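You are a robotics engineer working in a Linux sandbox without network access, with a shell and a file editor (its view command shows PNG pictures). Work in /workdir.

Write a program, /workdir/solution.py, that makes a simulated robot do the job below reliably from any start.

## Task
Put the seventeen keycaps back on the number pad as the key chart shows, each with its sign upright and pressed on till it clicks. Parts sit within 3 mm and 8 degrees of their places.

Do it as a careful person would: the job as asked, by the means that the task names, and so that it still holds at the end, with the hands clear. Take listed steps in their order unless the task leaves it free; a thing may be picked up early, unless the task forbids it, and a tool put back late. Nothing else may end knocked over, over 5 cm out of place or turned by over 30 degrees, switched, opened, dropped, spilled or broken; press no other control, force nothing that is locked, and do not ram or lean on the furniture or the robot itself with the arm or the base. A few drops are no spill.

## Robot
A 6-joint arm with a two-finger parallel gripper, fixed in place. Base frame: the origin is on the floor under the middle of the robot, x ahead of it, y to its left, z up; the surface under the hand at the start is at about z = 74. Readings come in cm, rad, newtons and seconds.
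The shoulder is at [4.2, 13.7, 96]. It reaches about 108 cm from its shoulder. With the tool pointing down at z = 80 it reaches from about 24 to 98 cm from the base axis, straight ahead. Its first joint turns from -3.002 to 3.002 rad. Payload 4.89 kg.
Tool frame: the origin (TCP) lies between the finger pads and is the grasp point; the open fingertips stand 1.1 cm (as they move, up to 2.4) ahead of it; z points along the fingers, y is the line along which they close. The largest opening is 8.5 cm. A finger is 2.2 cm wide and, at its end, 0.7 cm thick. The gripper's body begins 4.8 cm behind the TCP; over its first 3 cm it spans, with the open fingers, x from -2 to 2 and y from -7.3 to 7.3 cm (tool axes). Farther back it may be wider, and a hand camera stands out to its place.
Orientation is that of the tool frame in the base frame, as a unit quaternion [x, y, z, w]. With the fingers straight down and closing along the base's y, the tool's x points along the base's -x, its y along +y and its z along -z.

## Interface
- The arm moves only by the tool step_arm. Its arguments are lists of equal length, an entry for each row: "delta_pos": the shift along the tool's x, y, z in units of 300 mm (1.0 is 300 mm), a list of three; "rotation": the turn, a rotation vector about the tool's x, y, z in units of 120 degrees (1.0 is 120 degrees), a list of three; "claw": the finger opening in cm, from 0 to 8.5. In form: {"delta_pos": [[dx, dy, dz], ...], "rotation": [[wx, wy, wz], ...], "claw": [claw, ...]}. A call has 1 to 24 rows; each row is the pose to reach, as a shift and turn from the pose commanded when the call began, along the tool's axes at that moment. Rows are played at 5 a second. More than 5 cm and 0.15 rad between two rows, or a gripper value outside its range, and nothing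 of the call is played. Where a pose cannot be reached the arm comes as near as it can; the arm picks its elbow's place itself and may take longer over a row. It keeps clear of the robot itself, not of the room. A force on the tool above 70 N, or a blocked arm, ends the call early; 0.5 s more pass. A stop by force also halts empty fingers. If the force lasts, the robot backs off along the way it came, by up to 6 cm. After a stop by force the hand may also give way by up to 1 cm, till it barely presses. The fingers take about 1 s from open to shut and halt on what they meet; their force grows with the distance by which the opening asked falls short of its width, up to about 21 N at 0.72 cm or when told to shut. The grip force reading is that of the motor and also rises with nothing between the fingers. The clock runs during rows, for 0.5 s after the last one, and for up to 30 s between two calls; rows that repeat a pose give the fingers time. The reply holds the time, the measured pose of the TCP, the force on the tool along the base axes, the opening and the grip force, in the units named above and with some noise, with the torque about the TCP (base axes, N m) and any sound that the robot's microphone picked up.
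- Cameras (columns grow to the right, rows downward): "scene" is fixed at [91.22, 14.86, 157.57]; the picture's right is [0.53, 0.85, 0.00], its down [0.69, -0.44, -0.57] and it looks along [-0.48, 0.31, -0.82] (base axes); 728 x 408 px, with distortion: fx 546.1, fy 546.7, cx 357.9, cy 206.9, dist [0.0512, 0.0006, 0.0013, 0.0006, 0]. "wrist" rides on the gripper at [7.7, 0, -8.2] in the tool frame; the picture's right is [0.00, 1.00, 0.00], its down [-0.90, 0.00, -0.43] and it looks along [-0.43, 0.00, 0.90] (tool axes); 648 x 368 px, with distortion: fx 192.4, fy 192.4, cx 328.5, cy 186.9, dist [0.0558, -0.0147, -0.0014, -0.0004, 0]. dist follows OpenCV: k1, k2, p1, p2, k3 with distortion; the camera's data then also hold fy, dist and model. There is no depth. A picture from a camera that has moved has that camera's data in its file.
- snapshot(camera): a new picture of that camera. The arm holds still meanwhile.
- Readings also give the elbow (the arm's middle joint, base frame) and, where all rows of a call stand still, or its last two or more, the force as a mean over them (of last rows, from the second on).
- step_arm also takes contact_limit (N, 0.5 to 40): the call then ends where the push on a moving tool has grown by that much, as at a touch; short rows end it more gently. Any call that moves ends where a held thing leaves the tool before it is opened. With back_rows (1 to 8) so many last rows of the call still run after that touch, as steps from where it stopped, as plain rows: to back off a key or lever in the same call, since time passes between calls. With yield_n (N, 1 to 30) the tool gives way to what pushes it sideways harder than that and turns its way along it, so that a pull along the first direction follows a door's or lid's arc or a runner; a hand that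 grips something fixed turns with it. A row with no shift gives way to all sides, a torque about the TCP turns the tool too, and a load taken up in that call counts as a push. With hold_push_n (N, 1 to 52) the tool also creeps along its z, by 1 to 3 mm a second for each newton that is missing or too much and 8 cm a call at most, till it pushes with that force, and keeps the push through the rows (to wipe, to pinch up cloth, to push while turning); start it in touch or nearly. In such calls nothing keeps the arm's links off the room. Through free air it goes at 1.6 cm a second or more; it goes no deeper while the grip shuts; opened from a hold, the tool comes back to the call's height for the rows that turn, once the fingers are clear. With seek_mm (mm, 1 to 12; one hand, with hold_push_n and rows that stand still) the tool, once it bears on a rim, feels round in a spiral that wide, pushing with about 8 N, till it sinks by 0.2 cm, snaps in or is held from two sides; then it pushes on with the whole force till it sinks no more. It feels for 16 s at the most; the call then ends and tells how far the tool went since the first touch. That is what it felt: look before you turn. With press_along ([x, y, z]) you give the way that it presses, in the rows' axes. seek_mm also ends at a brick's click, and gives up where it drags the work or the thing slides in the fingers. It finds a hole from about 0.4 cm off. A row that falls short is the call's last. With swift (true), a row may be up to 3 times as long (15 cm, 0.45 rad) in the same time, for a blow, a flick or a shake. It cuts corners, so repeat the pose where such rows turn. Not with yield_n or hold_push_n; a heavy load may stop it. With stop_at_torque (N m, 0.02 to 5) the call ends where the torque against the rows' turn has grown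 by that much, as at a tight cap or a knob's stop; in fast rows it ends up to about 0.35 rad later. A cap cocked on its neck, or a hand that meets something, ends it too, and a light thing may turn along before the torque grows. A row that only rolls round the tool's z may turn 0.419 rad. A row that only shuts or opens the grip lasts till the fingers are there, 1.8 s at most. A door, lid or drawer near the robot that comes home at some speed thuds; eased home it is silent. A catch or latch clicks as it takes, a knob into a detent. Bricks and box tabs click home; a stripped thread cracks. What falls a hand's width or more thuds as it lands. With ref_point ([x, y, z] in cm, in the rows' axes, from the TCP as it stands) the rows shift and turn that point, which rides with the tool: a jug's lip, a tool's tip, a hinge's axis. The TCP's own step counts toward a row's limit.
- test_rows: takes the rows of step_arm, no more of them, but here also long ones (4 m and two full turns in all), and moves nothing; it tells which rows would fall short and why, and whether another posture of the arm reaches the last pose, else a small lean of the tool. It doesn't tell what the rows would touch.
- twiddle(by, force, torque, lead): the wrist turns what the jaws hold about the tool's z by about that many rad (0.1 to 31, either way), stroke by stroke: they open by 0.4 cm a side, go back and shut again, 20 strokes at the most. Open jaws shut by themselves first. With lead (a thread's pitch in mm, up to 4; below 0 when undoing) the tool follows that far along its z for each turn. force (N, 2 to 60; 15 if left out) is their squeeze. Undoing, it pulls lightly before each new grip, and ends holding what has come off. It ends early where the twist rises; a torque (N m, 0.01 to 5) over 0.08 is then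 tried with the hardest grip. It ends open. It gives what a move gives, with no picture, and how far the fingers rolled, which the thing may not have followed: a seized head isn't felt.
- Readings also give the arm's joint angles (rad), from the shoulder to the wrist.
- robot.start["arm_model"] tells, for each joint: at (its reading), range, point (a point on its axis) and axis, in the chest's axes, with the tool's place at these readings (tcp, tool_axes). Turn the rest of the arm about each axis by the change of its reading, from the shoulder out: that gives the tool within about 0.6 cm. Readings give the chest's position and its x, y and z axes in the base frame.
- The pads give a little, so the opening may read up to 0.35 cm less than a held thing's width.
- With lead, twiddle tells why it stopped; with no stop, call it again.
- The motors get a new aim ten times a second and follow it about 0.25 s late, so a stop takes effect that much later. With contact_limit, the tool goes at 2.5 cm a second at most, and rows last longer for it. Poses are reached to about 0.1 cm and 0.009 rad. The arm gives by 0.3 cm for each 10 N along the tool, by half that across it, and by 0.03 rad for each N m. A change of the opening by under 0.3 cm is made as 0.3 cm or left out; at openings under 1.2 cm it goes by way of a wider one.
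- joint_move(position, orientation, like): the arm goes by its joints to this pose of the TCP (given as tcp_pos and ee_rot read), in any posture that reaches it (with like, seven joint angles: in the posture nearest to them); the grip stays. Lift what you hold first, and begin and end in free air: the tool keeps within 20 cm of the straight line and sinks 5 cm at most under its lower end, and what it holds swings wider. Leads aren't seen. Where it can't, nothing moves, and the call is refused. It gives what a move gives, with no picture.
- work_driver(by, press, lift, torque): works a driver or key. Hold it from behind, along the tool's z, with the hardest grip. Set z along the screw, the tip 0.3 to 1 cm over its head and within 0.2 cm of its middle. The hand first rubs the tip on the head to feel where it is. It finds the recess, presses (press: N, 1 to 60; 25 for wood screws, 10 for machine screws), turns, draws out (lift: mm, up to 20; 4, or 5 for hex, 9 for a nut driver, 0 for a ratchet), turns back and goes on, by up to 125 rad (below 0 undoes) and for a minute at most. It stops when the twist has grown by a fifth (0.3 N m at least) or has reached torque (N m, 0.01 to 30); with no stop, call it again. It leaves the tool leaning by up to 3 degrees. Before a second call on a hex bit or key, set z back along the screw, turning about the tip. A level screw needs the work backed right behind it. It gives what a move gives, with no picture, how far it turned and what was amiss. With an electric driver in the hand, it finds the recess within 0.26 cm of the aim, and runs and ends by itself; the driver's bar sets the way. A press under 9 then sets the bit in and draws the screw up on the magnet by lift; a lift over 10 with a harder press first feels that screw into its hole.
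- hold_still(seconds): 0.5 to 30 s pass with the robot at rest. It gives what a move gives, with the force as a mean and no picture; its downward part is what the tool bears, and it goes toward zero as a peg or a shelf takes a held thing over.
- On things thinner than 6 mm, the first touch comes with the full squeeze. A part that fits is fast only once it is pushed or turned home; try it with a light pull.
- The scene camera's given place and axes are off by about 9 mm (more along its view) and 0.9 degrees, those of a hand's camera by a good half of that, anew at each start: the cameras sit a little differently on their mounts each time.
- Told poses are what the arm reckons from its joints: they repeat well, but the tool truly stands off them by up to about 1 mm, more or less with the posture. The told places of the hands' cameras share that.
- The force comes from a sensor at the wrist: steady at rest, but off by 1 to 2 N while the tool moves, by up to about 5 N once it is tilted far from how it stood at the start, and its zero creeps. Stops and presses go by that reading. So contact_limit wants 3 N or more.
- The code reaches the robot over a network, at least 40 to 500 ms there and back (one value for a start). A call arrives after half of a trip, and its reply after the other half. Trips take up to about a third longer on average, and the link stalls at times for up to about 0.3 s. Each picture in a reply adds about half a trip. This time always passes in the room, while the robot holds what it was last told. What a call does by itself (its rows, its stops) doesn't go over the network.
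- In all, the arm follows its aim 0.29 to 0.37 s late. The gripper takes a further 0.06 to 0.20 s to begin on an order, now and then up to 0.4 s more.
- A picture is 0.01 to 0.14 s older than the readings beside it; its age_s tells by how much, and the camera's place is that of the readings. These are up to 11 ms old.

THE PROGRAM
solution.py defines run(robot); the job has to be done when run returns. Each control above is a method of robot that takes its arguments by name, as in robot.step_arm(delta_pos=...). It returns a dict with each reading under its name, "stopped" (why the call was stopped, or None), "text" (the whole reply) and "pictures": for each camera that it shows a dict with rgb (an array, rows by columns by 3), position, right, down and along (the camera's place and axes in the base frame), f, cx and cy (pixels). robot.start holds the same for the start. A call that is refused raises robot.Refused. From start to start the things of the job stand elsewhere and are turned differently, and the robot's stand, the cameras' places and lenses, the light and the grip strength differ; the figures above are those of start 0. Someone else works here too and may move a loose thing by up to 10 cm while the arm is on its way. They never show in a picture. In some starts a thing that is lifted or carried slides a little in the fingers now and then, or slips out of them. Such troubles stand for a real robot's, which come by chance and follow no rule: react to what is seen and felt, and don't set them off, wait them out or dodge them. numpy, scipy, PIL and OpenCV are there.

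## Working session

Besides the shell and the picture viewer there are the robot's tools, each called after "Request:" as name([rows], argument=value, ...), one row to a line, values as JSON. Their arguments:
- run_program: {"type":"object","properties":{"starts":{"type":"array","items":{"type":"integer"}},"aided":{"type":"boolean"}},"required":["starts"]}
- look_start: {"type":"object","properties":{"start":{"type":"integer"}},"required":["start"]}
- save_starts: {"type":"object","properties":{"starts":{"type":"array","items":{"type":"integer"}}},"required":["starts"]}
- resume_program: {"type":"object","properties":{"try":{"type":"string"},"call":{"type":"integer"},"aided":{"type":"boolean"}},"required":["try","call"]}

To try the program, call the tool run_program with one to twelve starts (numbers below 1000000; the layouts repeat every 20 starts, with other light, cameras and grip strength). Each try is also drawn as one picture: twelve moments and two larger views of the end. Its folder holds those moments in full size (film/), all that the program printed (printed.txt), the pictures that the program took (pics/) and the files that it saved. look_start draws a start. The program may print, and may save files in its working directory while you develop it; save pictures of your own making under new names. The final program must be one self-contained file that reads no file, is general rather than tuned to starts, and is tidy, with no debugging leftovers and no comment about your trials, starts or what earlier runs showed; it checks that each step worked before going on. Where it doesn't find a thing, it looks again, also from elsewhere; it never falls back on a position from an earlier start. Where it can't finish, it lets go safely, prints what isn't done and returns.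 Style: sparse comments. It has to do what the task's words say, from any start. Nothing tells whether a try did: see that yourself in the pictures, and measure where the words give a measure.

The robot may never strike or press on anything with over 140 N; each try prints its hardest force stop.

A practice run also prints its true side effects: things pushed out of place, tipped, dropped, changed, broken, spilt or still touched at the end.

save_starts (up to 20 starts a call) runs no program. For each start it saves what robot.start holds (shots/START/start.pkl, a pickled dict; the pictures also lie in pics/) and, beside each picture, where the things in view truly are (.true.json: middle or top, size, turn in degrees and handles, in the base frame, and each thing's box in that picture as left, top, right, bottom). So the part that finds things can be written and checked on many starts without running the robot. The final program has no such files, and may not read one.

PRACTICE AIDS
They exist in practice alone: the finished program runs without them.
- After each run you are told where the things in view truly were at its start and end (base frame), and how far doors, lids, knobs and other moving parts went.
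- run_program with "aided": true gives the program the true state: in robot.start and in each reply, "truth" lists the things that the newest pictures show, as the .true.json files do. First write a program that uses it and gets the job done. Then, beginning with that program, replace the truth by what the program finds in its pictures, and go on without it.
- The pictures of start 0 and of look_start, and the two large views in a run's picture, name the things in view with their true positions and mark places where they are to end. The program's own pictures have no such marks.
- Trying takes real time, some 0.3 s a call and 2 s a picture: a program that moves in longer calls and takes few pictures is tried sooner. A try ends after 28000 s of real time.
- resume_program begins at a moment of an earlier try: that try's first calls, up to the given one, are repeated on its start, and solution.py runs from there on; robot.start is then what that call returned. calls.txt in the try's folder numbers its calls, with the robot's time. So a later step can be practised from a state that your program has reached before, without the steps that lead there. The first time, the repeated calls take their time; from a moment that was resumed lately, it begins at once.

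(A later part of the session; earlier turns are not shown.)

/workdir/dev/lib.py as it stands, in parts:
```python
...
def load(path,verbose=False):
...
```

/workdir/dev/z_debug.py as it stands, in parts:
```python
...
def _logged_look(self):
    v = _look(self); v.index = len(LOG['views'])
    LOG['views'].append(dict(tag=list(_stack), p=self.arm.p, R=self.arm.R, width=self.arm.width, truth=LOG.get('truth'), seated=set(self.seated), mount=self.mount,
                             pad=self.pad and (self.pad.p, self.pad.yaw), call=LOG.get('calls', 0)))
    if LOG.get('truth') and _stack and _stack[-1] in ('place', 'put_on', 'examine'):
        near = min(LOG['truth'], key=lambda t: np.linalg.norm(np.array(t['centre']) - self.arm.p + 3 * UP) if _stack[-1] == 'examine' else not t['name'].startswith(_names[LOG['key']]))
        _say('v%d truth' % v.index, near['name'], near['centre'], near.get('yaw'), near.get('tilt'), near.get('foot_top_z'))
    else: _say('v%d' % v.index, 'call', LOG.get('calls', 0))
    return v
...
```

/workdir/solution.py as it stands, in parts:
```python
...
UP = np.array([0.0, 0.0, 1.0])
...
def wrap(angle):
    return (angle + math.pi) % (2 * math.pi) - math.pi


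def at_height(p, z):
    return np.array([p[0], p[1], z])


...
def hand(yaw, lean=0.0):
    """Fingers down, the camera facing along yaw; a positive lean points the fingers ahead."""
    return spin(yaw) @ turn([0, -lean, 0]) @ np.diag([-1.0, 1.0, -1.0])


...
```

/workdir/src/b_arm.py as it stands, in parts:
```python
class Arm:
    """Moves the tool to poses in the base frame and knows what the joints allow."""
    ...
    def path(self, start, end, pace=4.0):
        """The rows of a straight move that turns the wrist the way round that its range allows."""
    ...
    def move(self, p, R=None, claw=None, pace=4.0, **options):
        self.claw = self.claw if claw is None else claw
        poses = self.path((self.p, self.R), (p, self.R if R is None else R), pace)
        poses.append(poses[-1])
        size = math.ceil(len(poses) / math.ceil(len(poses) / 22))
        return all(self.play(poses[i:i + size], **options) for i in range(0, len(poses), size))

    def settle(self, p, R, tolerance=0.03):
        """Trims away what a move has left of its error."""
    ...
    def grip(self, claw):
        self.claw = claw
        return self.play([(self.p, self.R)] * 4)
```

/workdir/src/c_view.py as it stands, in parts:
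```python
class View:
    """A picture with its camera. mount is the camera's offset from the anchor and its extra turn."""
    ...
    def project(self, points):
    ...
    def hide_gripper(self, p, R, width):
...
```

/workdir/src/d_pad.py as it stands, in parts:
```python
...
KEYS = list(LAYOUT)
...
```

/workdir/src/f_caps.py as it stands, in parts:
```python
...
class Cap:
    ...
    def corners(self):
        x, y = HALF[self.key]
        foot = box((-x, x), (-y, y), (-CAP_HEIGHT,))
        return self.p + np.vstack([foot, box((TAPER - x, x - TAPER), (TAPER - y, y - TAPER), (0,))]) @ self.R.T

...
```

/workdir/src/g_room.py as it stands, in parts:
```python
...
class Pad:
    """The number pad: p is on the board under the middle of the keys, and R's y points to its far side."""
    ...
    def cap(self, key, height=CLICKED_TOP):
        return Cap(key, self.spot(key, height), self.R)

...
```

Request:
run_program(starts=[0,1,5,11], aided=true)

```text
start 0: the program ran to its end; ended at 3950 s after 2149 calls; force stops 0; side effects: none; picture: runs/010_start0/film.png
truly, at the start (base frame, cm): lock keycap middle [34.7, 49.0, 75.1], turned -37.0 degrees; slash keycap middle [27.2, 49.6, 74.9], turned 119.0 degrees; star keycap middle [73.4, 51.0, 74.6], turned -139.0 degrees; minus keycap middle [39.6, 49.4, 75.1], turned 114.0 degrees; seven keycap middle [19.4, 47.3, 74.6], turned 26.0 degrees; eight keycap middle [64.4, 58.3, 75.1], turned 178.0 degrees; nine keycap middle [36.2, 54.6, 75.1], turned 94.0 degrees; four keycap middle [80.2, 52.1, 74.6], turned -118.0 degrees; five keycap middle [35.8, 44.8, 75.1], turned -2.0 degrees; six keycap middle [68.1, 48.0, 75.1], turned -33.0 degrees; one keycap middle [59.9, 40.8, 74.9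], turned 77.0 degrees; two keycap middle [48.3, 41.8, 75.1], turned -47.0 degrees; three keycap middle [35.0, 40.6, 74.9], turned -89.0 degrees; plus keycap middle [41.8, 60.5, 75.1], turned 59.0 degrees; enter keycap middle [56.2, 64.8, 75.1], turned -174.0 degrees; zero keycap middle [72.3, 63.0, 75.0], turned 84.0 degrees
truly, at the end (base frame, cm): lock keycap middle [56.1, 48.9, 75.4], turned -37.0 degrees; slash keycap middle [58.3, 50.8, 75.1], turned 84.0 degrees; star keycap middle [51.0, 54.6, 77.2], turned 5.0 degrees; minus keycap middle [52.9, 54.6, 77.2], turned 1.0 degrees; seven keycap middle [47.2, 52.7, 77.2], turned -1.0 degrees; eight keycap middle [49.1, 52.7, 77.2], turned -1.0 degrees; nine keycap middle [51.0, 52.7, 77.2], turned 0.0 degrees; four keycap middle [47.2, 50.8, 77.2], turned 0.0 degrees; five keycap middle [34.1, 48.3, 75.3], turned 178.0 degrees; six keycap middle [51.0, 50.8, 77.2], turned 0.0 degrees; one keycap middle [47.2, 48.9, 77.2], turned -1.0 degrees; two keycap middle [49.1, 48.9, 77.2], turned 1.0 degrees; three keycap middle [51.0, 48.9, 77.2], turned -1.0 degrees; plus keycap middle [57.2, 61.2, 75.3], turned -109.0 degrees; enter keycap middle [57.1, 50.1, 76.0], turned -123.0 degrees; zero keycap middle [50.5, 64.4, 75.3], turned -87.0 degrees
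Not on the pad: Num Lock, /, +, 5, Enter, 0, .
dev: t 3950 real 3511 calls 2149 pics 554 {'put_on': 110, 'pick': 81, 'set_down': 0, 'search_near': 41, 'follow_pad': 0, 'survey': 6} slips 12

start 1: the program ran to its end; ended at 5727 s after 3269 calls; force stops 0; side effects: none; picture: runs/010_start1/film.png
truly, at the start (base frame, cm): lock keycap middle [60.7, 46.4, 75.1], turned -136.0 degrees; slash keycap middle [26.4, 40.6, 74.6], turned -10.0 degrees; star keycap middle [66.7, 47.6, 75.1], turned -101.0 degrees; minus keycap middle [43.6, 47.0, 75.1], turned -101.0 degrees; seven keycap middle [23.9, 53.8, 75.1], turned 170.0 degrees; eight keycap middle [56.3, 68.2, 75.1], turned -71.0 degrees; nine keycap middle [62.2, 57.6, 75.1], turned -81.0 degrees; four keycap middle [71.1, 56.1, 74.6], turned -164.0 degrees; five keycap middle [29.3, 53.6, 75.1], turned 36.0 degrees; six keycap middle [62.3, 53.4, 75.1], turned 176.0 degrees; one keycap middle [58.6, 52.5, 75.1], turned 84.0 degrees; two keycap middle [32.1, 47.0, 75.1], turned 156.0 degrees; three keycap middle [52.4, 53.7, 75.1], turned 73.0 degrees; plus keycap middle [31.2, 67.3, 75.1], turned 125.0 degrees; enter keycap middle [62.2, 67.3, 75.1], turned -107.0 degrees; zero keycap middle [34.2, 59.8, 75.1], turned 23.0 degrees
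truly, at the end (base frame, cm): lock keycap middle [31.0, 52.8, 75.1], turned 0.0 degrees; slash keycap middle [44.1, 59.6, 77.2], turned 0.0 degrees; star keycap middle [46.0, 59.6, 77.2], turned 1.0 degrees; minus keycap middle [47.9, 59.6, 77.2], turned -1.0 degrees; seven keycap middle [42.2, 57.7, 77.2], turned 0.0 degrees; eight keycap middle [44.1, 57.7, 77.2], turned 0.0 degrees; nine keycap middle [46.0, 57.7, 77.2], turned 1.0 degrees; four keycap middle [42.2, 55.8, 77.2], turned 0.0 degrees; five keycap middle [44.1, 55.8, 77.2], turned 0.0 degrees; six keycap middle [46.0, 55.8, 77.2], turned -1.0 degrees; one keycap middle [42.2, 53.9, 77.2], turned 0.0 degrees; two keycap middle [44.1, 53.9, 77.2], turned 0.0 degrees; three keycap middle [46.0, 53.9, 77.2], turned 0.0 degrees; plus keycap middle [53.8, 58.7, 75.1], turned 0.0 degrees; enter keycap middle [53.7, 52.8, 75.1], turned 0.0 degrees; zero keycap middle [36.3, 52.8, 75.1], turned 90.0 degrees
Not on the pad: Num Lock, +, Enter, 0, .
dev: t 5727 real 4636 calls 3269 pics 729 {'put_on': 160, 'pick': 139, 'set_down': 0, 'search_near': 21, 'follow_pad': 0, 'survey': 6} slips 0

start 5: the program ran to its end; ended at 2988 s after 1526 calls; force stops 1, the hardest at 70 N; side effects: none; picture: runs/010_start5/film.png
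truly, at the start (base frame, cm): lock keycap middle [40.8, 48.1, 75.1], turned -131.0 degrees; slash keycap middle [26.6, 46.8, 74.6], turned 57.0 degrees; star keycap middle [78.6, 42.2, 74.6], turned 128.0 degrees; minus keycap middle [32.2, 49.4, 75.1], turned -177.0 degrees; seven keycap middle [27.6, 38.4, 74.6], turned 81.0 degrees; eight keycap middle [60.4, 65.7, 75.0], turned -157.0 degrees; nine keycap middle [48.9, 61.1, 75.1], turned 108.0 degrees; four keycap middle [68.4, 35.2, 74.6], turned 114.0 degrees; five keycap middle [39.3, 42.5, 75.1], turned -78.0 degrees; six keycap middle [64.2, 48.7, 75.1], turned 122.0 degrees; one keycap middle [50.7, 40.4, 74.9], turned -160.0 degrees; two keycap middle [63.4, 44.5, 75.1], turned -136.0 degrees; three keycap middle [44.3, 42.3, 75.1], turned 89.0 degrees; plus keycap middle [44.0, 61.1, 75.1], turned -121.0 degrees; enter keycap middle [58.4, 52.3, 75.1], turned 26.0 degrees; zero keycap middle [55.3, 60.7, 75.1], turned 12.0 degrees
truly, at the end (base frame, cm): lock keycap middle [54.3, 48.7, 75.1], turned 1.0 degrees; slash keycap middle [56.4, 50.0, 75.1], turned -163.0 degrees; star keycap middle [41.6, 47.8, 75.1], turned -180.0 degrees; minus keycap middle [50.5, 48.1, 77.8], turned -56.0 degrees; seven keycap middle [42.7, 50.0, 75.3], turned 148.0 degrees; eight keycap middle [60.4, 65.7, 74.9], turned -159.0 degrees; nine keycap middle [49.1, 49.6, 77.4], turned -6.0 degrees; four keycap middle [45.5, 46.6, 77.2], turned 1.0 degrees; five keycap middle [48.6, 45.8, 77.3], turned -78.0 degrees; six keycap middle [54.2, 43.2, 75.3], turned -111.0 degrees; one keycap middle [45.5, 44.7, 77.2], turned 1.0 degrees; two keycap middle [47.8, 43.2, 77.2], turned -38.0 degrees; three keycap middle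 [55.5, 45.7, 75.1], turned -96.0 degrees; plus keycap middle [41.3, 45.1, 75.1], turned -49.0 degrees; enter keycap middle [58.1, 45.4, 75.1], turned 0.0 degrees; zero keycap middle [35.0, 31.2, 74.6], turned -14.0 degrees
Stopped: row 1 steps farther than a row can; nothing moved
Not on the pad: Num Lock, /, *, -, 7, 8, 9, +, 5, 6, 2, 3, Enter, 0, .
dev: t 2988 real 2778 calls 1525 pics 428 {'put_on': 103, 'pick': 87, 'set_down': 0, 'search_near': 25, 'follow_pad': 0, 'survey': 4} slips 9

start 11: the program ran to its end; ended at 8018 s after 5055 calls; force stops 0; side effects: none; picture: runs/010_start11/film.png
truly, at the start (base frame, cm): lock keycap middle [48.6, -55.8, 75.0], turned 40.0 degrees; slash keycap middle [59.2, -53.2, 74.6], turned -88.0 degrees; star keycap middle [9.5, -68.8, 74.6], turned -103.0 degrees; minus keycap middle [25.8, -65.0, 75.1], turned 174.0 degrees; seven keycap middle [59.1, -45.9, 74.6], turned 151.0 degrees; eight keycap middle [15.4, -77.6, 75.1], turned -54.0 degrees; nine keycap middle [45.3, -76.5, 75.1], turned -139.0 degrees; four keycap middle [7.3, -54.1, 74.6], turned -19.0 degrees; five keycap middle [36.3, -57.9, 75.1], turned 10.0 degrees; six keycap middle [27.9, -57.2, 75.1], turned -89.0 degrees; one keycap middle [27.0, -61.0, 75.1], turned -114.0 degrees; two keycap middle [19.1, -55.4, 74.9], turned 128.0 degrees; three keycap middle [47.8, -60.2, 75.1], turned -11.0 degrees; plus keycap middle [48.8, -66.4, 75.1], turned -171.0 degrees; enter keycap middle [25.3, -70.1, 75.1], turned 145.0 degrees; zero keycap middle [51.4, -74.2, 75.1], turned 96.0 degrees
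truly, at the end (base frame, cm): lock keycap middle [43.5, -74.4, 75.1], turned -89.0 degrees; slash keycap middle [27.0, -75.5, 75.1], turned 0.0 degrees; star keycap middle [20.7, -62.8, 75.1], turned -90.0 degrees; minus keycap middle [48.5, -66.2, 75.1], turned -180.0 degrees; seven keycap middle [37.9, -67.7, 77.2], turned -180.0 degrees; eight keycap middle [36.0, -67.7, 77.2], turned -180.0 degrees; nine keycap middle [34.1, -67.7, 77.2], turned 179.0 degrees; four keycap middle [43.7, -68.9, 75.1], turned 0.0 degrees; five keycap middle [49.0, -61.6, 75.1], turned 0.0 degrees; six keycap middle [34.1, -65.8, 77.2], turned -180.0 degrees; one keycap middle [37.9, -63.9, 77.2], turned -180.0 degrees; two keycap middle [36.0, -63.9, 77.2], turned 178.0 degrees; three keycap middle [34.1, -63.9, 77.2], turned -180.0 degrees; plus keycap middle [43.7, -62.8, 75.1], turned -180.0 degrees; enter keycap middle [26.2, -62.9, 75.1], turned -179.0 degrees; zero keycap middle [26.3, -69.2, 75.1], turned 90.0 degrees
Not on the pad: Num Lock, /, *, -, +, 4, 5, Enter, 0, .
dev: t 8018 real 6423 calls 5055 pics 1031 {'put_on': 250, 'pick': 243, 'set_down': 0, 'search_near': 7, 'follow_pad': 0, 'survey': 6} slips 0
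```

```bash
cd /workdir; sed -n 1,95p runs/010_start1/trace.txt | cut -c1-210
```

```text
find_pad 
  v0 call 4
calibrate_camera 
  v1 call 6
  v2 call 8
  v3 call 10
  v4 call 12
  v5 call 15
  v6 call 18
  touch_board 
    c19 t46 [44.47 57.36 84.89] F [0.1, -0.3, -0.6] w 0.0 
    c20 t49 [45.07 60.48 87.21] F [-0.5, 0.0, -0.4] w 0.0 
    v7 call 21
    c22 t51 [36.23 52.83 80.81] F [0.8, 0.4, 0.1] w 0.0 
    c23 t53 [36.3  52.72 78.49] F [0.3, 0.3, 0.1] w 0.0 
    c24 t56 [36.3  52.84 76.85] F [-0.1, -0.1, 0.5] w 0.0 stopped in row 12: the force on the tool changed by as much 
    c25 t57 [36.3  52.85 76.85] F [-0.9, -0.6, 5.0] w 0.0 
    c26 t59 [36.26 52.77 80.51] F [0.0, -0.2, -0.1] w 0.0 
  touch_board-> 74.450
calibrate_camera-> True
locate_chart 
  v8 call 28
  v9 call 30
  find_chart-> <Block [39.53 83.56 84.  ] [-0.01 -0.88  0.47] [32.9 15.   4. ]> <- [v8 v9] <Pad [45.03 55.79 74.45] -0.12>
survey  0
  v10 call 32
  v11 call 34
  v12 call 36
  v13 call 38
  v14 call 40
  v15 call 42
  v16 call 44
  v17 call 46
  v18 call 48
put_on  0
  examine  <Num Lock [60.95 46.61 75.47] tilt 1 yaw -136.8 s 0.80/1>
    choose_grasp-> <G Num Lock side 2 lean 0.00> <-  <Num Lock [60.95 46.61 75.47] tilt 1 yaw -136.8 s 0.80/1>
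    v19 truth six keycap [62.3, 53.4, 75.1] 176.0 0 [74.5, 75.6]
    v20 truth lock keycap [60.7, 46.4, 75.1] -136.0 0 [74.5, 75.6]
    read_cap-> [<Num Lock [60.72 46.47 75.62] tilt 1 yaw -136.5 s 0.64/2> <7 [60.68 46.47 75.75] tilt 5 yaw -136.3 s 0.00/2> <1 [60.68 46.47 75.75] tilt 6 yaw -136.2 s 0.00/2>] <- [60.95 46.61 75.47] [v19 v20]
    v21 truth star keycap [66.7, 47.6, 75.1] -101.0 0 [74.5, 75.6]
    read_cap-> [<Num Lock [60.75 46.46 75.57] tilt 3 yaw -136.6 s 0.66/3> <7 [60.75 46.48 75.63] tilt 4 yaw -137.1 s 0.00/3> <1 [60.75 46.48 75.64] tilt 4 yaw -137.1 s 0.00/3>] <- [60.95 46.61 75.47] [v19 v20 v
    v22 truth one keycap [58.6, 52.5, 75.1] 83.0 0 [74.5, 75.6]
    read_cap-> [<Num Lock [60.75 46.45 75.59] tilt 1 yaw -136.5 s 0.66/4> <7 [60.78 46.45 75.61] tilt 2 yaw -136.9 s 0.00/4> <1 [60.79 46.45 75.61] tilt 3 yaw -136.9 s 0.00/4>] <- [60.95 46.61 75.47] [v19 v20 v
    v23 truth three keycap [52.4, 53.7, 75.1] 73.0 0 [74.5, 75.6]
    read_cap-> [<Num Lock [60.74 46.45 75.6 ] tilt 2 yaw -136.4 s 0.65/5> <7 [60.78 46.45 75.62] tilt 3 yaw -136.8 s 0.00/5> <1 [60.77 46.45 75.63] tilt 2 yaw -136.7 s 0.00/5>] <- [60.95 46.61 75.47] [v19 v20 v
  search_near  [60.95 46.61 75.47]
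    v24 call 60
put_on  0
  examine  <Num Lock [60.71 46.44 75.49] tilt 7 yaw -137.0 s 0.73/1>
    choose_grasp-> <G Num Lock side 2 lean 0.00> <-  <Num Lock [60.71 46.44 75.49] tilt 7 yaw -137.0 s 0.73/1>
    v25 truth six keycap [62.3, 53.4, 75.1] 176.0 0 [74.5, 75.6]
    v26 truth lock keycap [60.7, 46.4, 75.1] -136.0 0 [74.5, 75.6]
    read_cap-> [<Num Lock [60.76 46.46 75.59] tilt 1 yaw -136.6 s 0.69/2> <7 [60.73 46.44 75.71] tilt 2 yaw -137.1 s 0.00/2> <3 [60.74 46.42 75.73] tilt 5 yaw -136.9 s 0.00/2>] <- [60.71 46.44 75.49] [v25 v26]
  examine-> <Num Lock [60.76 46.45 75.6 ] tilt 0 yaw -136.6 s 0.69/0>
  pick  <Num Lock [60.76 46.45 75.6 ] tilt 0 yaw -136.6 s 0.69/0>
    choose_grasp-> <G Num Lock side 2 lean 0.00> <-  <Num Lock [60.76 46.45 75.6 ] tilt 0 yaw -136.6 s 0.69/0>
    c65 t172 [60.78 46.41 80.65] F [0.0, 0.1, -0.1] w 2.8 
    c66 t174 [60.7  46.51 77.55] F [0.1, 0.5, 0.5] w 2.8 
    c67 t175 [60.78 46.44 77.68] F [0.1, 0.1, 0.0] w 2.8 
    c68 t176 [60.78 46.46 77.55] F [-0.3, 0.3, 0.1] w 2.8 
    c69 t178 [60.78 46.45 77.55] F [0.1, -0.1, 0.1] w 2.8 
    c70 t180 [60.78 46.45 77.55] F [-0.4, 0.0, 0.5] w 1.64 
    c71 t181 [60.77 46.39 81.55] F [0.1, 0.2, 0.1] w 1.64 
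  pick-> True
  place 
    c72 t186 [40.73 59.6  81.55] F [0.3, -0.3, 0.5] w 1.64 
    v27 truth lock keycap [40.8, 59.6, 79.1] 0.0 1 [78.5, 79.7]
    fit_cap-> <Num Lock [40.58 59.99 79.55] tilt 15 yaw 4.8 s -0.01/1> <- <Num Lock [40.72 59.6  79.55] tilt 0 yaw -0.1 s 0.00/0> [v27]
  place-> False
  set_down 
    v28 call 75
    c78 t197 [36.28 52.84 77.57] F [0.1, 0.4, 0.9] w 1.64 stopped in row 6: the force on the tool changed by as much a
put_on  1
  examine  </ [26.4  40.65 75.14] tilt 4 yaw -10.5 s 0.81/1>
    choose_grasp-> <G / side 1 lean 0.00> <-  </ [26.4  40.65 75.14] tilt 4 yaw -10.5 s 0.81/1>
    v29 truth seven keycap [23.9, 53.8, 75.1] 170.0 0 [74.5, 75.6]
    v30 truth slash keycap [26.4, 40.6, 74.6] -10.0 0 [74.0, 75.1]
    read_cap-> [</ [26.4  40.62 75.15] tilt 6 yaw -10.7 s 0.80/2> <3 [25.4  40.33 74.79] tilt 45 yaw -10.6 s 0.47/2> <1 [25.34 40.26 75.09] tilt 13 yaw -24.7 s 0.43/2>] <- [26.4  40.65 75.14] [v29 v30]
  examine-> </ [26.4  40.62 75.15] tilt 0 yaw -10.1 s 0.80/0>
  pick  </ [26.4  40.62 75.15] tilt 0 yaw -10.1 s 0.80/0>
    choose_grasp-> <G / side 1 lean 0.00> <-  </ [26.4  40.62 75.15] tilt 0 yaw -10.1 s 0.80/0>
    c85 t206 [26.43 40.63 80.69] F [-0.4, 0.4, 0.6] w 2.8 
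    c86 t208 [26.39 40.6  77.16] F [-0.4, 0.6, 0.5] w 2.8 
    c87 t210 [26.39 40.61 77.17] F [-0.1, 0.6, 0.6] w 1.64 
    c88 t212 [26.4  40.61 81.49] F [0.1, 0.6, -0.1] w 1.64 
  pick-> True
  place 
    c89 t214 [44.17 60.97 81.35] F [-0.5, 0.1, 0.3] w 1.6 
    v31 truth slash keycap [44.1, 60.9, 78.8] 0.0 1 [78.2, 79.4]
    fit_cap-> </ [44.14 60.89 79.35] tilt 13 yaw -1.3 s 0.34/1> <- </ [44.16 60.97 79.35] tilt 0 yaw -0.6 s 0.00/0> [v31]
  place-> False
  set_down 
    v32 call 92
    c95 t222 [53.81 58.84 77.67] F [-0.1, 0.5, 0.6] w 1.6 stopped in row 6: the force on the tool changed by as much a
```

```bash
cd /workdir; cat > dev/rl.py <<'E'
import pickle, glob, json, time, sys, os
exec(''.join(open(f).read() for f in sorted(glob.glob('/workdir/src/*.py'))))
np.set_printoptions(precision=3,suppress=True,linewidth=170)
NAMES='lock slash star minus seven eight nine plus four five six one two three enter zero dot'.split()
class Run:
    def __init__(s,name):
        s.dir='/workdir/runs/'+name; s.meta=pickle.load(open(s.dir+'/views.pkl','rb'))
        s.mount=s.meta[-1]['mount']
    def view(s,i):
        m=s.meta[i]; f='%s/pics/%03d_wrist'%(s.dir,m['call'])
        pic=json.load(open(f+'.json')); pic['rgb']=cv2.imread(f+'.png')[...,::-1]
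        v=View(pic,m['p'],s.mount); v.hide_gripper(m['p'],m['R'],m['width']); return v
    def truth(s,i,key):
        for t in s.meta[i]['truth'] or []:
            if t['name'].startswith(NAMES[key]): return t
def crop(v,p,size=70,z=4,cap=None,mask=False):
    u=np.round(v.project(p)); im=v.rgb.copy()
    if mask: im[v.clear==0]+=[40,0,0]
    im=cv2.getRectSubPix(im,(size,size),(float(u[0]),float(u[1])))
    im=np.uint8(np.clip(cv2.resize(im,None,fx=z,fy=z,interpolation=cv2.INTER_CUBIC),0,255)).copy()
    if cap is not None:
        o=(v.project(cap.corners()[[4,5,7,6]])-u+size/2)*z-.5
        cv2.polylines(im,[np.int32(o)],True,(255,0,0),1)
    return im
def sheet(tiles,n,name='a'):
    tiles=list(tiles); tiles+= [tiles[0]*0]*(-len(tiles)%n)
    cv2.imwrite('/workdir/v/%s.png'%name,np.vstack([np.hstack(tiles[i:i+n]) for i in range(0,len(tiles),n)])[...,::-1])
E
ls runs/010_start1/pics | wc -l; cat runs/010_start1/pics/073_wrist.json | head -c 600; cat > dev/t12.py <<'E'
exec(open('/workdir/dev/rl.py').read())
tiles=[]
for name in ('010_start1','010_start11','010_start0'):
    r=Run(name); I=[i for i,m in enumerate(r.meta) if m['tag'][-1]=='place'][:14:2]
    for i in I:
        m=r.meta[i]; v=r.view(i); tiles.append(crop(v,m['p']+2*m['R'][:,2],64,4,mask=True))
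sheet(tiles,7)
E
python3 dev/t12.py
```

```text
1462cat: runs/010_start1/pics/073_wrist.json: No such file or directory
Traceback (most recent call last):
  File "/workdir/dev/t12.py", line 6, in <module>
    m=r.meta[i]; v=r.view(i); tiles.append(crop(v,m['p']+2*m['R'][:,2],64,4,mask=True))
                   ~~~~~~^^^
  File "<string>", line 11, in view
FileNotFoundError: [Errno 2] No such file or directory: '/workdir/runs/010_start1/pics/073_wrist.json'
```

View /workdir/v/a.png

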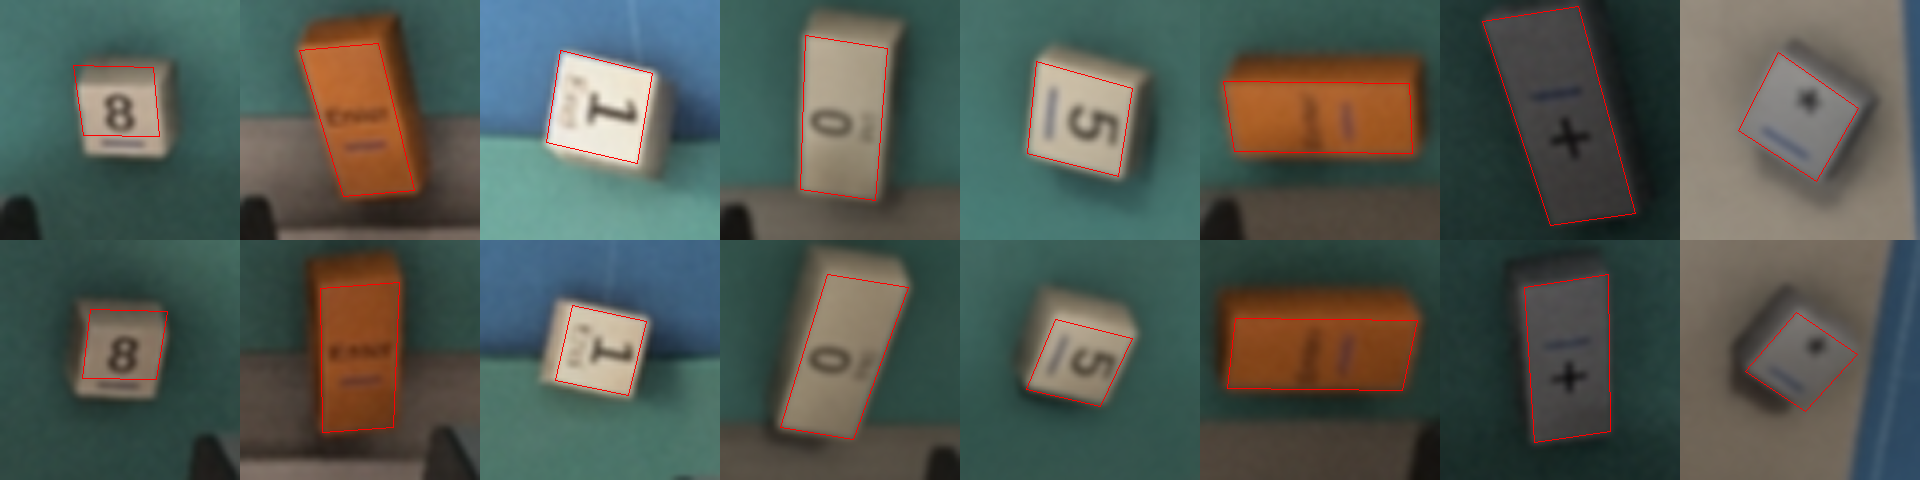

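```bash
cd /workdir; ls runs/010_start1/pics | sed -n 1,8p; head -5 runs/010_start1/calls.txt | cut -c1-150; python3 - <<'E'
s=open('dev/rl.py').read()
s=s.replace("s.mount=s.meta[-1]['mount']","s.mount=s.meta[-1]['mount']; s.files=sorted(glob.glob(s.dir+'/pics/*_wrist.png'),key=lambda f:int(os.path.basename(f).split('_')[0]))[1:]")
s=s.replace("f='%s/pics/%03d_wrist'%(s.dir,m['call'])","f=s.files[i][:-4]")
open('dev/rl.py','w').write(s)
E
python3 dev/t12.py
```

```text
000_scene.json
000_scene.png
000_wrist.json
000_wrist.png
006_wrist.json
006_wrist.png
008_wrist.json
008_wrist.png
1 4.1 s step_arm
2 6.9 s step_arm
3 14.9 s step_arm
4 15.0 s snapshot
5 17.1 s step_arm
```

View /workdir/v/a.png

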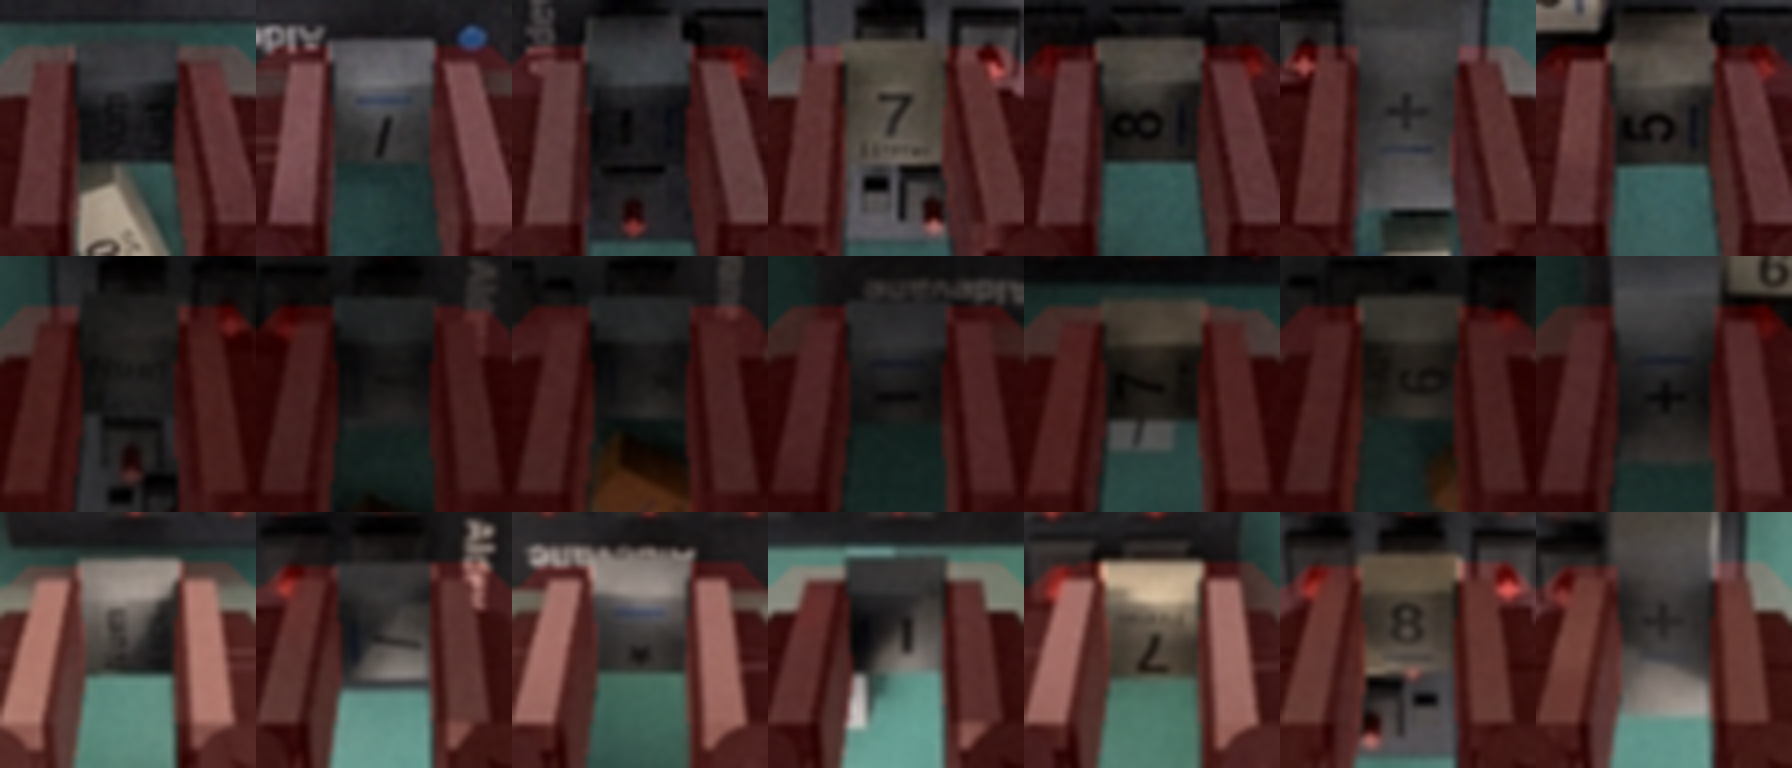

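```bash
cd /workdir; cat > dev/t13.py <<'E'
exec(open('/workdir/dev/rl.py').read())
import re
for name in ('010_start0','010_start5','010_start1','010_start11'):
    r=Run(name); out=[]; rows=[]
    T=open(r.dir+'/trace.txt').read().split('\n')
    for n,l in enumerate(T):
        g=re.match(r'\s+v(\d+) truth (\w+) keycap',l)
        if not g: continue
        i=int(g[1]); m=r.meta[i]
        if m['tag'][-1]!='place': continue
        t=r.truth(i,NAMES.index(g[2]))
        d=(np.array(t['centre'])-m['p'])@m['R']
        if np.linalg.norm(d)>5: continue
        rows.append([*d,t['tilt'],m['width'],i])
    R=np.array(rows); med=np.median(R[:,:5],0)
    print(name,len(R),'median',med,'mad',np.median(abs(R[:,:5]-med),0))
    odd=R[(np.abs(R[:,:3]-med[:3]).max(1)>0.2)|(R[:,3]>4)]
    print(len(odd),' | '.join('%.2f %.2f %.2f t%d w%.2f v%d'%(*(o[:3]-med[:3]),*o[3:]) for o in odd[:24]))
E
python3 dev/t13.py; for s in 0 5; do grep -n -B3 "left the tool" runs/010_start$s/trace.txt | grep -E " c[0-9]+ " | cut -c1-100 | sed 's/  */ /g' | head -40; done
```

```text
010_start0 59 median [0.004 0.    2.64  0.    1.6  ] mad [0.037 0.03  0.04  0.    0.   ]
4 0.10 0.02 -0.19 t8 w1.68 v36 | -0.02 -0.05 -0.38 t9 w1.72 v90 | 0.01 0.04 -0.21 t5 w1.64 v120 | 0.02 0.02 -0.24 t0 w3.56 v271
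010_start5 47 median [0.008 0.004 2.68  1.    1.59 ] mad [0.036 0.028 0.039 1.    0.   ]
1 0.03 -0.00 -0.02 t8 w1.65 v178
010_start1 115 median [ 0.025 -0.001  2.53   0.     1.64 ] mad [0.03  0.026 0.031 0.    0.   ]
1 0.12 -0.03 0.08 t9 w1.64 v299
010_start11 223 median [ 0.019 -0.02   2.56   0.     1.63 ] mad [0.053 0.046 0.05  0.    0.   ]
2 0.02 0.05 -0.02 t5 w1.63 v21 | 0.05 0.13 0.23 t1 w1.60 v447
98- c98 t203 [24.43 51.06 81.74] F [0.0, 0.8, -0.1] w 1.64 
101: c99 t205 [34.43 52.45 81.66] F [-0.8, 0.4, -0.2] w 0.0 stopped in row 8: the held thing left
427: c356 t603 [50.19 55.25 87.06] F [0.1, -0.4, -1.1] w 0.0 stopped in row 11: the held thing le
445- c372 t639 [80.25 52.21 81.55] F [0.0, -0.1, -0.7] w 1.6 
448: c373 t641 [65.25 51.54 81.6 ] F [0.0, -0.4, -0.2] w 0.0 stopped in row 8: the held thing lef
523: c432 t735 [36.34 45.51 81.55] F [0.3, 0.2, 0.0] w 0.0 stopped in row 6: the held thing left 
796: c641 t1069 [59.62 59.05 83.42] F [-0.1, 0.0, -0.2] w 0.0 stopped in row 3: the held thing le
906- c732 t1226 [58.79 52.92 81.52] F [-0.3, 0.1, -0.5] w 1.6 
909: c733 t1228 [52.09 54.28 81.49] F [0.4, -0.4, -0.4] w 0.0 stopped in row 11: the held thing l
1190- c941 t1534 [41.32 53.02 81.53] F [-0.2, -0.2, -0.9] w 1.64 
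1193: c942 t1537 [46.52 51.12 81.51] F [-0.4, -0.1, -0.7] w 0.0 stopped in row 14: the held thing
1282: c1014 t1680 [50.43 52.04 85.34] F [0.1, -0.9, -0.6] w 0.0 stopped in row 3: the held thing 
1780: c1414 t2332 [41.22 47.84 79.52] F [0.3, 0.1, -0.9] w 0.0 stopped in row 3: the held thing l
2084: c1670 t2774 [57.66 47.03 82.4 ] F [0.0, 0.2, -0.7] w 0.0 stopped in row 4: the held thing l
2136: c1712 t2852 [50.57 53.68 86.27] F [0.1, -0.7, -1.3] w 0.0 stopped in row 8: the held thing 
2267- c1839 t3111 [41.29 47.94 77.74] F [0.2, -0.5, -1.0] w 2.76 
2268- c1840 t3112 [41.23 47.82 77.62] F [0.3, -0.3, -0.7] w 2.76 
2269- c1841 t3114 [41.23 47.82 77.61] F [0.2, -0.2, -0.9] w 1.64 
2270: c1842 t3115 [41.25 47.81 81.6 ] F [0.2, -0.3, -1.5] w 0.0 stopped in row 4: the held thing 
72- c76 t178 [58.38 46.67 81.57] F [-0.1, 0.4, -0.5] w 1.59 
75: c77 t181 [46.75 54.03 81.59] F [0.1, 0.4, 0.2] w 0.0 stopped in row 13: the held thing left t
103: c98 t225 [49.88 55.39 86.87] F [0.0, 0.3, -0.5] w 0.0 stopped in row 10: the held thing left
190- c167 t348 [43.28 51.5 81.59] F [-0.8, 0.2, 0.2] w 1.59 
191: c168 t350 [50.14 52.73 81.62] F [-0.8, -0.3, 0.1] w 0.0 stopped in row 9: the held thing lef
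211- c184 t386 [27.58 38.4 81.57] F [-0.8, 0.5, -0.2] w 1.59 
214: c185 t389 [48.5 52.8 81.68] F [-1.1, 0.2, -0.1] w 0.0 stopped in row 13: the held thing le
653: c496 t892 [49.91 58.4 87.6 ] F [-0.6, 0.3, -0.1] w 0.0 stopped in row 4: the held thing l
1005: c716 t1312 [45.98 46.74 84.25] F [-0.7, -0.9, -1.2] w 0.0 stopped in row 7: the held thing 
1419- c1042 t1966 [57.07 51.37 78.07] F [-1.1, -2.1, 5.8] w 0.0 stopped in row 6: the force on th
1420: c1043 t1967 [57.07 51.37 80.47] F [0.3, -1.2, -0.5] w 0.0 stopped in row 3: the held thing le
1667- c1240 t2380 [57.04 51.5 81.69] F [1.5, -0.7, -1.9] w 1.59 
1670: c1241 t2382 [55.15 51.36 81.64] F [1.6, -1.2, -1.4] w 0.0 stopped in row 5: the held thing 
1932- c1418 t2695 [37.07 45.5 81.65] F [2.4, -0.9, -1.9] w 1.65 
1935: c1419 t2698 [41.76 45.46 81.62] F [1.1, -1.3, -1.8] w 0.0 stopped in row 9: the held thing 
```

```bash
cd /workdir; cat > dev/t14.py <<'E'
exec(open('/workdir/dev/rl.py').read())
import re
tiles=[]
for name in ('010_start0','010_start5'):
    r=Run(name); T=open(r.dir+'/trace.txt').read().split('\n'); key=None
    for n,l in enumerate(T):
        g=re.match(r'\s+pick  <(.+?) \[',l)
        if g: key=KEYS.index(g[1])
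        if 'left the tool' in l:
            p=np.array(l.split('[')[1].split(']')[0].split(),float)
            for k in range(n,len(T)):
                g=re.match(r'\s+v(\d+) ',T[k])
                if g and r.truth(int(g[1]),key):
                    i=int(g[1]); t=r.truth(i,key); pad=Pad(*r.meta[i]['pad'])
                    print(name[4:],KEYS[key],'foot z %.1f'%(p[2]-3.15),'at',((p-pad.p)@pad.R)[:2].round(1),'landed',((t['centre']-pad.p)@pad.R).round(1),'tilt',t['tilt'],t['foot_top_z'],'v',i)
                    if t['tilt']>30 or t['centre'][2]>76: tiles.append(crop(r.view(i),np.array(t['centre']),60,4))
                    break
sheet(tiles,7)
E
python3 dev/t14.py; sed -n 1,3p runs/010_start0/calls.txt; grep -n "heard" runs/010_start0/trace.txt | grep -v snap | cut -c1-200 | head -5
```

```text
start0 / foot z 78.5 at [-15.6   1.6] landed [-17.5   1.    0.6] tilt 0 [74.5, 75.6] v 29
start0 + foot z 83.9 at [0.1 4.4] landed [ 7.1 10.4  0.8] tilt 95 [74.4, 76.3] v 81
start0 4 foot z 78.4 at [15.2  0.8] landed [19.6  0.9  0.6] tilt 0 [74.5, 75.6] v 86
start0 5 foot z 78.4 at [-13.7  -5.3] landed [-15.9  -2.5   0.8] tilt 95 [74.4, 76.3] v 100
start0 0 foot z 80.3 at [9.6 8.3] landed [ 0.4 13.6  0.8] tilt 95 [74.4, 76.3] v 137
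start0 / foot z 78.3 at [2.  3.5] landed [ 7.8 -0.1  0.6] tilt 180 [74.5, 75.6] v 157
start0 6 foot z 78.4 at [-3.5  0.3] landed [-13.1   1.1   0.6] tilt 0 [74.5, 75.6] v 198
start0 Enter foot z 76.4 at [-8.8 -3. ] landed [-8.7 -3.   0.6] tilt 0 [74.5, 75.6] v 305
start0 Num Lock foot z 79.2 at [ 7.6 -3.8] landed [ 6.2 -1.8  0.8] tilt 95 [74.4, 76.3] v 370
start0 Enter foot z 83.1 at [0.5 2.9] landed [ 7.1 -0.7  1.5] tilt 37 [74.5, 77.4] v 379
start5 Num Lock foot z 78.4 at [-3.3  3.2] landed [-1.5  2.2  2.9] tilt 41 [76.4, 78.4] v 25
start5 / foot z 83.7 at [-0.1  4.6] landed [ 3.1 11.5  0.6] tilt 0 [74.5, 75.6] v 30
start5 - foot z 78.5 at [0.1 1.9] landed [-0.3  0.6  2.8] tilt 95 [76.4, 78.3] v 45
start5 7 foot z 78.5 at [-1.5  2. ] landed [-7.4 -0.8  0.8] tilt 95 [74.4, 76.3] v 49
start5 0 foot z 84.4 at [-0.1  7.6] landed [-0.1  7.7  0.6] tilt 0 [74.5, 75.6] v 123
start5 0 foot z 81.1 at [-2.3  0.1] landed [-13.3 -15.5   0.1] tilt 180 [74.0, 75.1] v 188
start5 / foot z 77.3 at [8.7 4.7] landed [8.1 4.7 0.6] tilt 0 [74.5, 75.6] v 285
start5 / foot z 78.5 at [6.8 4.7] landed [8.1 3.4 0.6] tilt 180 [74.5, 75.6] v 342
start5 + foot z 78.5 at [-6.6 -1.2] landed [-7.  -1.6  0.6] tilt 180 [74.5, 75.6] v 385
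1 3.7 s step_arm
2 6.3 s step_arm
3 13.3 s step_arm
```

View /workdir/v/a.png

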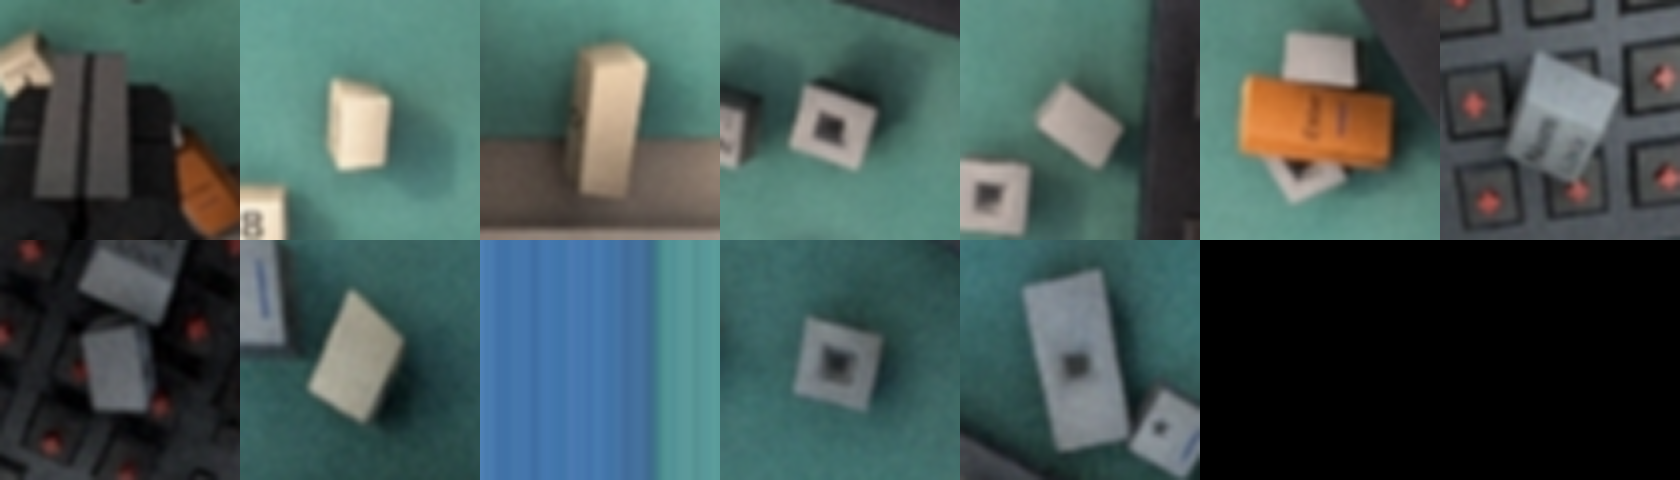

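```bash
cd /workdir; cat src/a_head.py src/b_arm.py > solution.py; cat >> solution.py <<'E'


def run(robot):
    a=Arm(robot); np.set_printoptions(precision=1,suppress=True)
    def tr(name):
        return [t for t in robot.snapshot(camera='wrist')['truth'] if t['name'].startswith(name)][0]
    T=robot.start['truth']
    name='six'; t=[t for t in T if t['name'].startswith(name)][0]; home=np.array(t['centre'])
    a.move(at_height(home,100),hand(math.pi/2),claw=2.8); a.move(at_height(home,81))
    for n in range(16):
        depth=(0.9,0.4)[n%2] if n<8 else 0.9
        h=0.4 if n%4<2 else 1.6
        t=tr(name); c=np.array(t['centre'])
        if t['tilt']>10: print('tumbled',t); break
        R=hand(math.pi/2+wrap(4*math.radians(t['yaw']))/4)
        p=at_height(c,t['foot_top_z'][0]+1.15+2.42-depth)
        a.move(p+2.5*UP,R,claw=2.8); a.move(p,R,pace=1); a.settle(p,R); a.grip(0)
        p=at_height(home,p[2]); out=[]
        for i,d in enumerate(([0,0],[0,5],[0,0],[0,5],[0,0],[0,5],[0,0])):
            ok=a.move(p+[*d,h],hand(math.pi/2),pace=1.5)
            if not ok or a.width<1: out.append('SLIP in move %d'%i); break
            if i in (0,6):
                t=tr(name); out.append('%s t%d w%.2f'%((np.array(t['centre'])-a.p)@a.R,t['tilt'],a.width))
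        if a.width>1: a.move(p-0.1*UP,pace=.3,contact_limit=4); a.grip(2.5)
        q=a.p; a.move(at_height(a.p,81),claw=2.8); t=tr(name)
        print(n,'d',depth,'h',h,*out,'| end',(np.array(t['centre'])-q)[:2],t['tilt'],flush=True)
E
```

```text
(no output)
```

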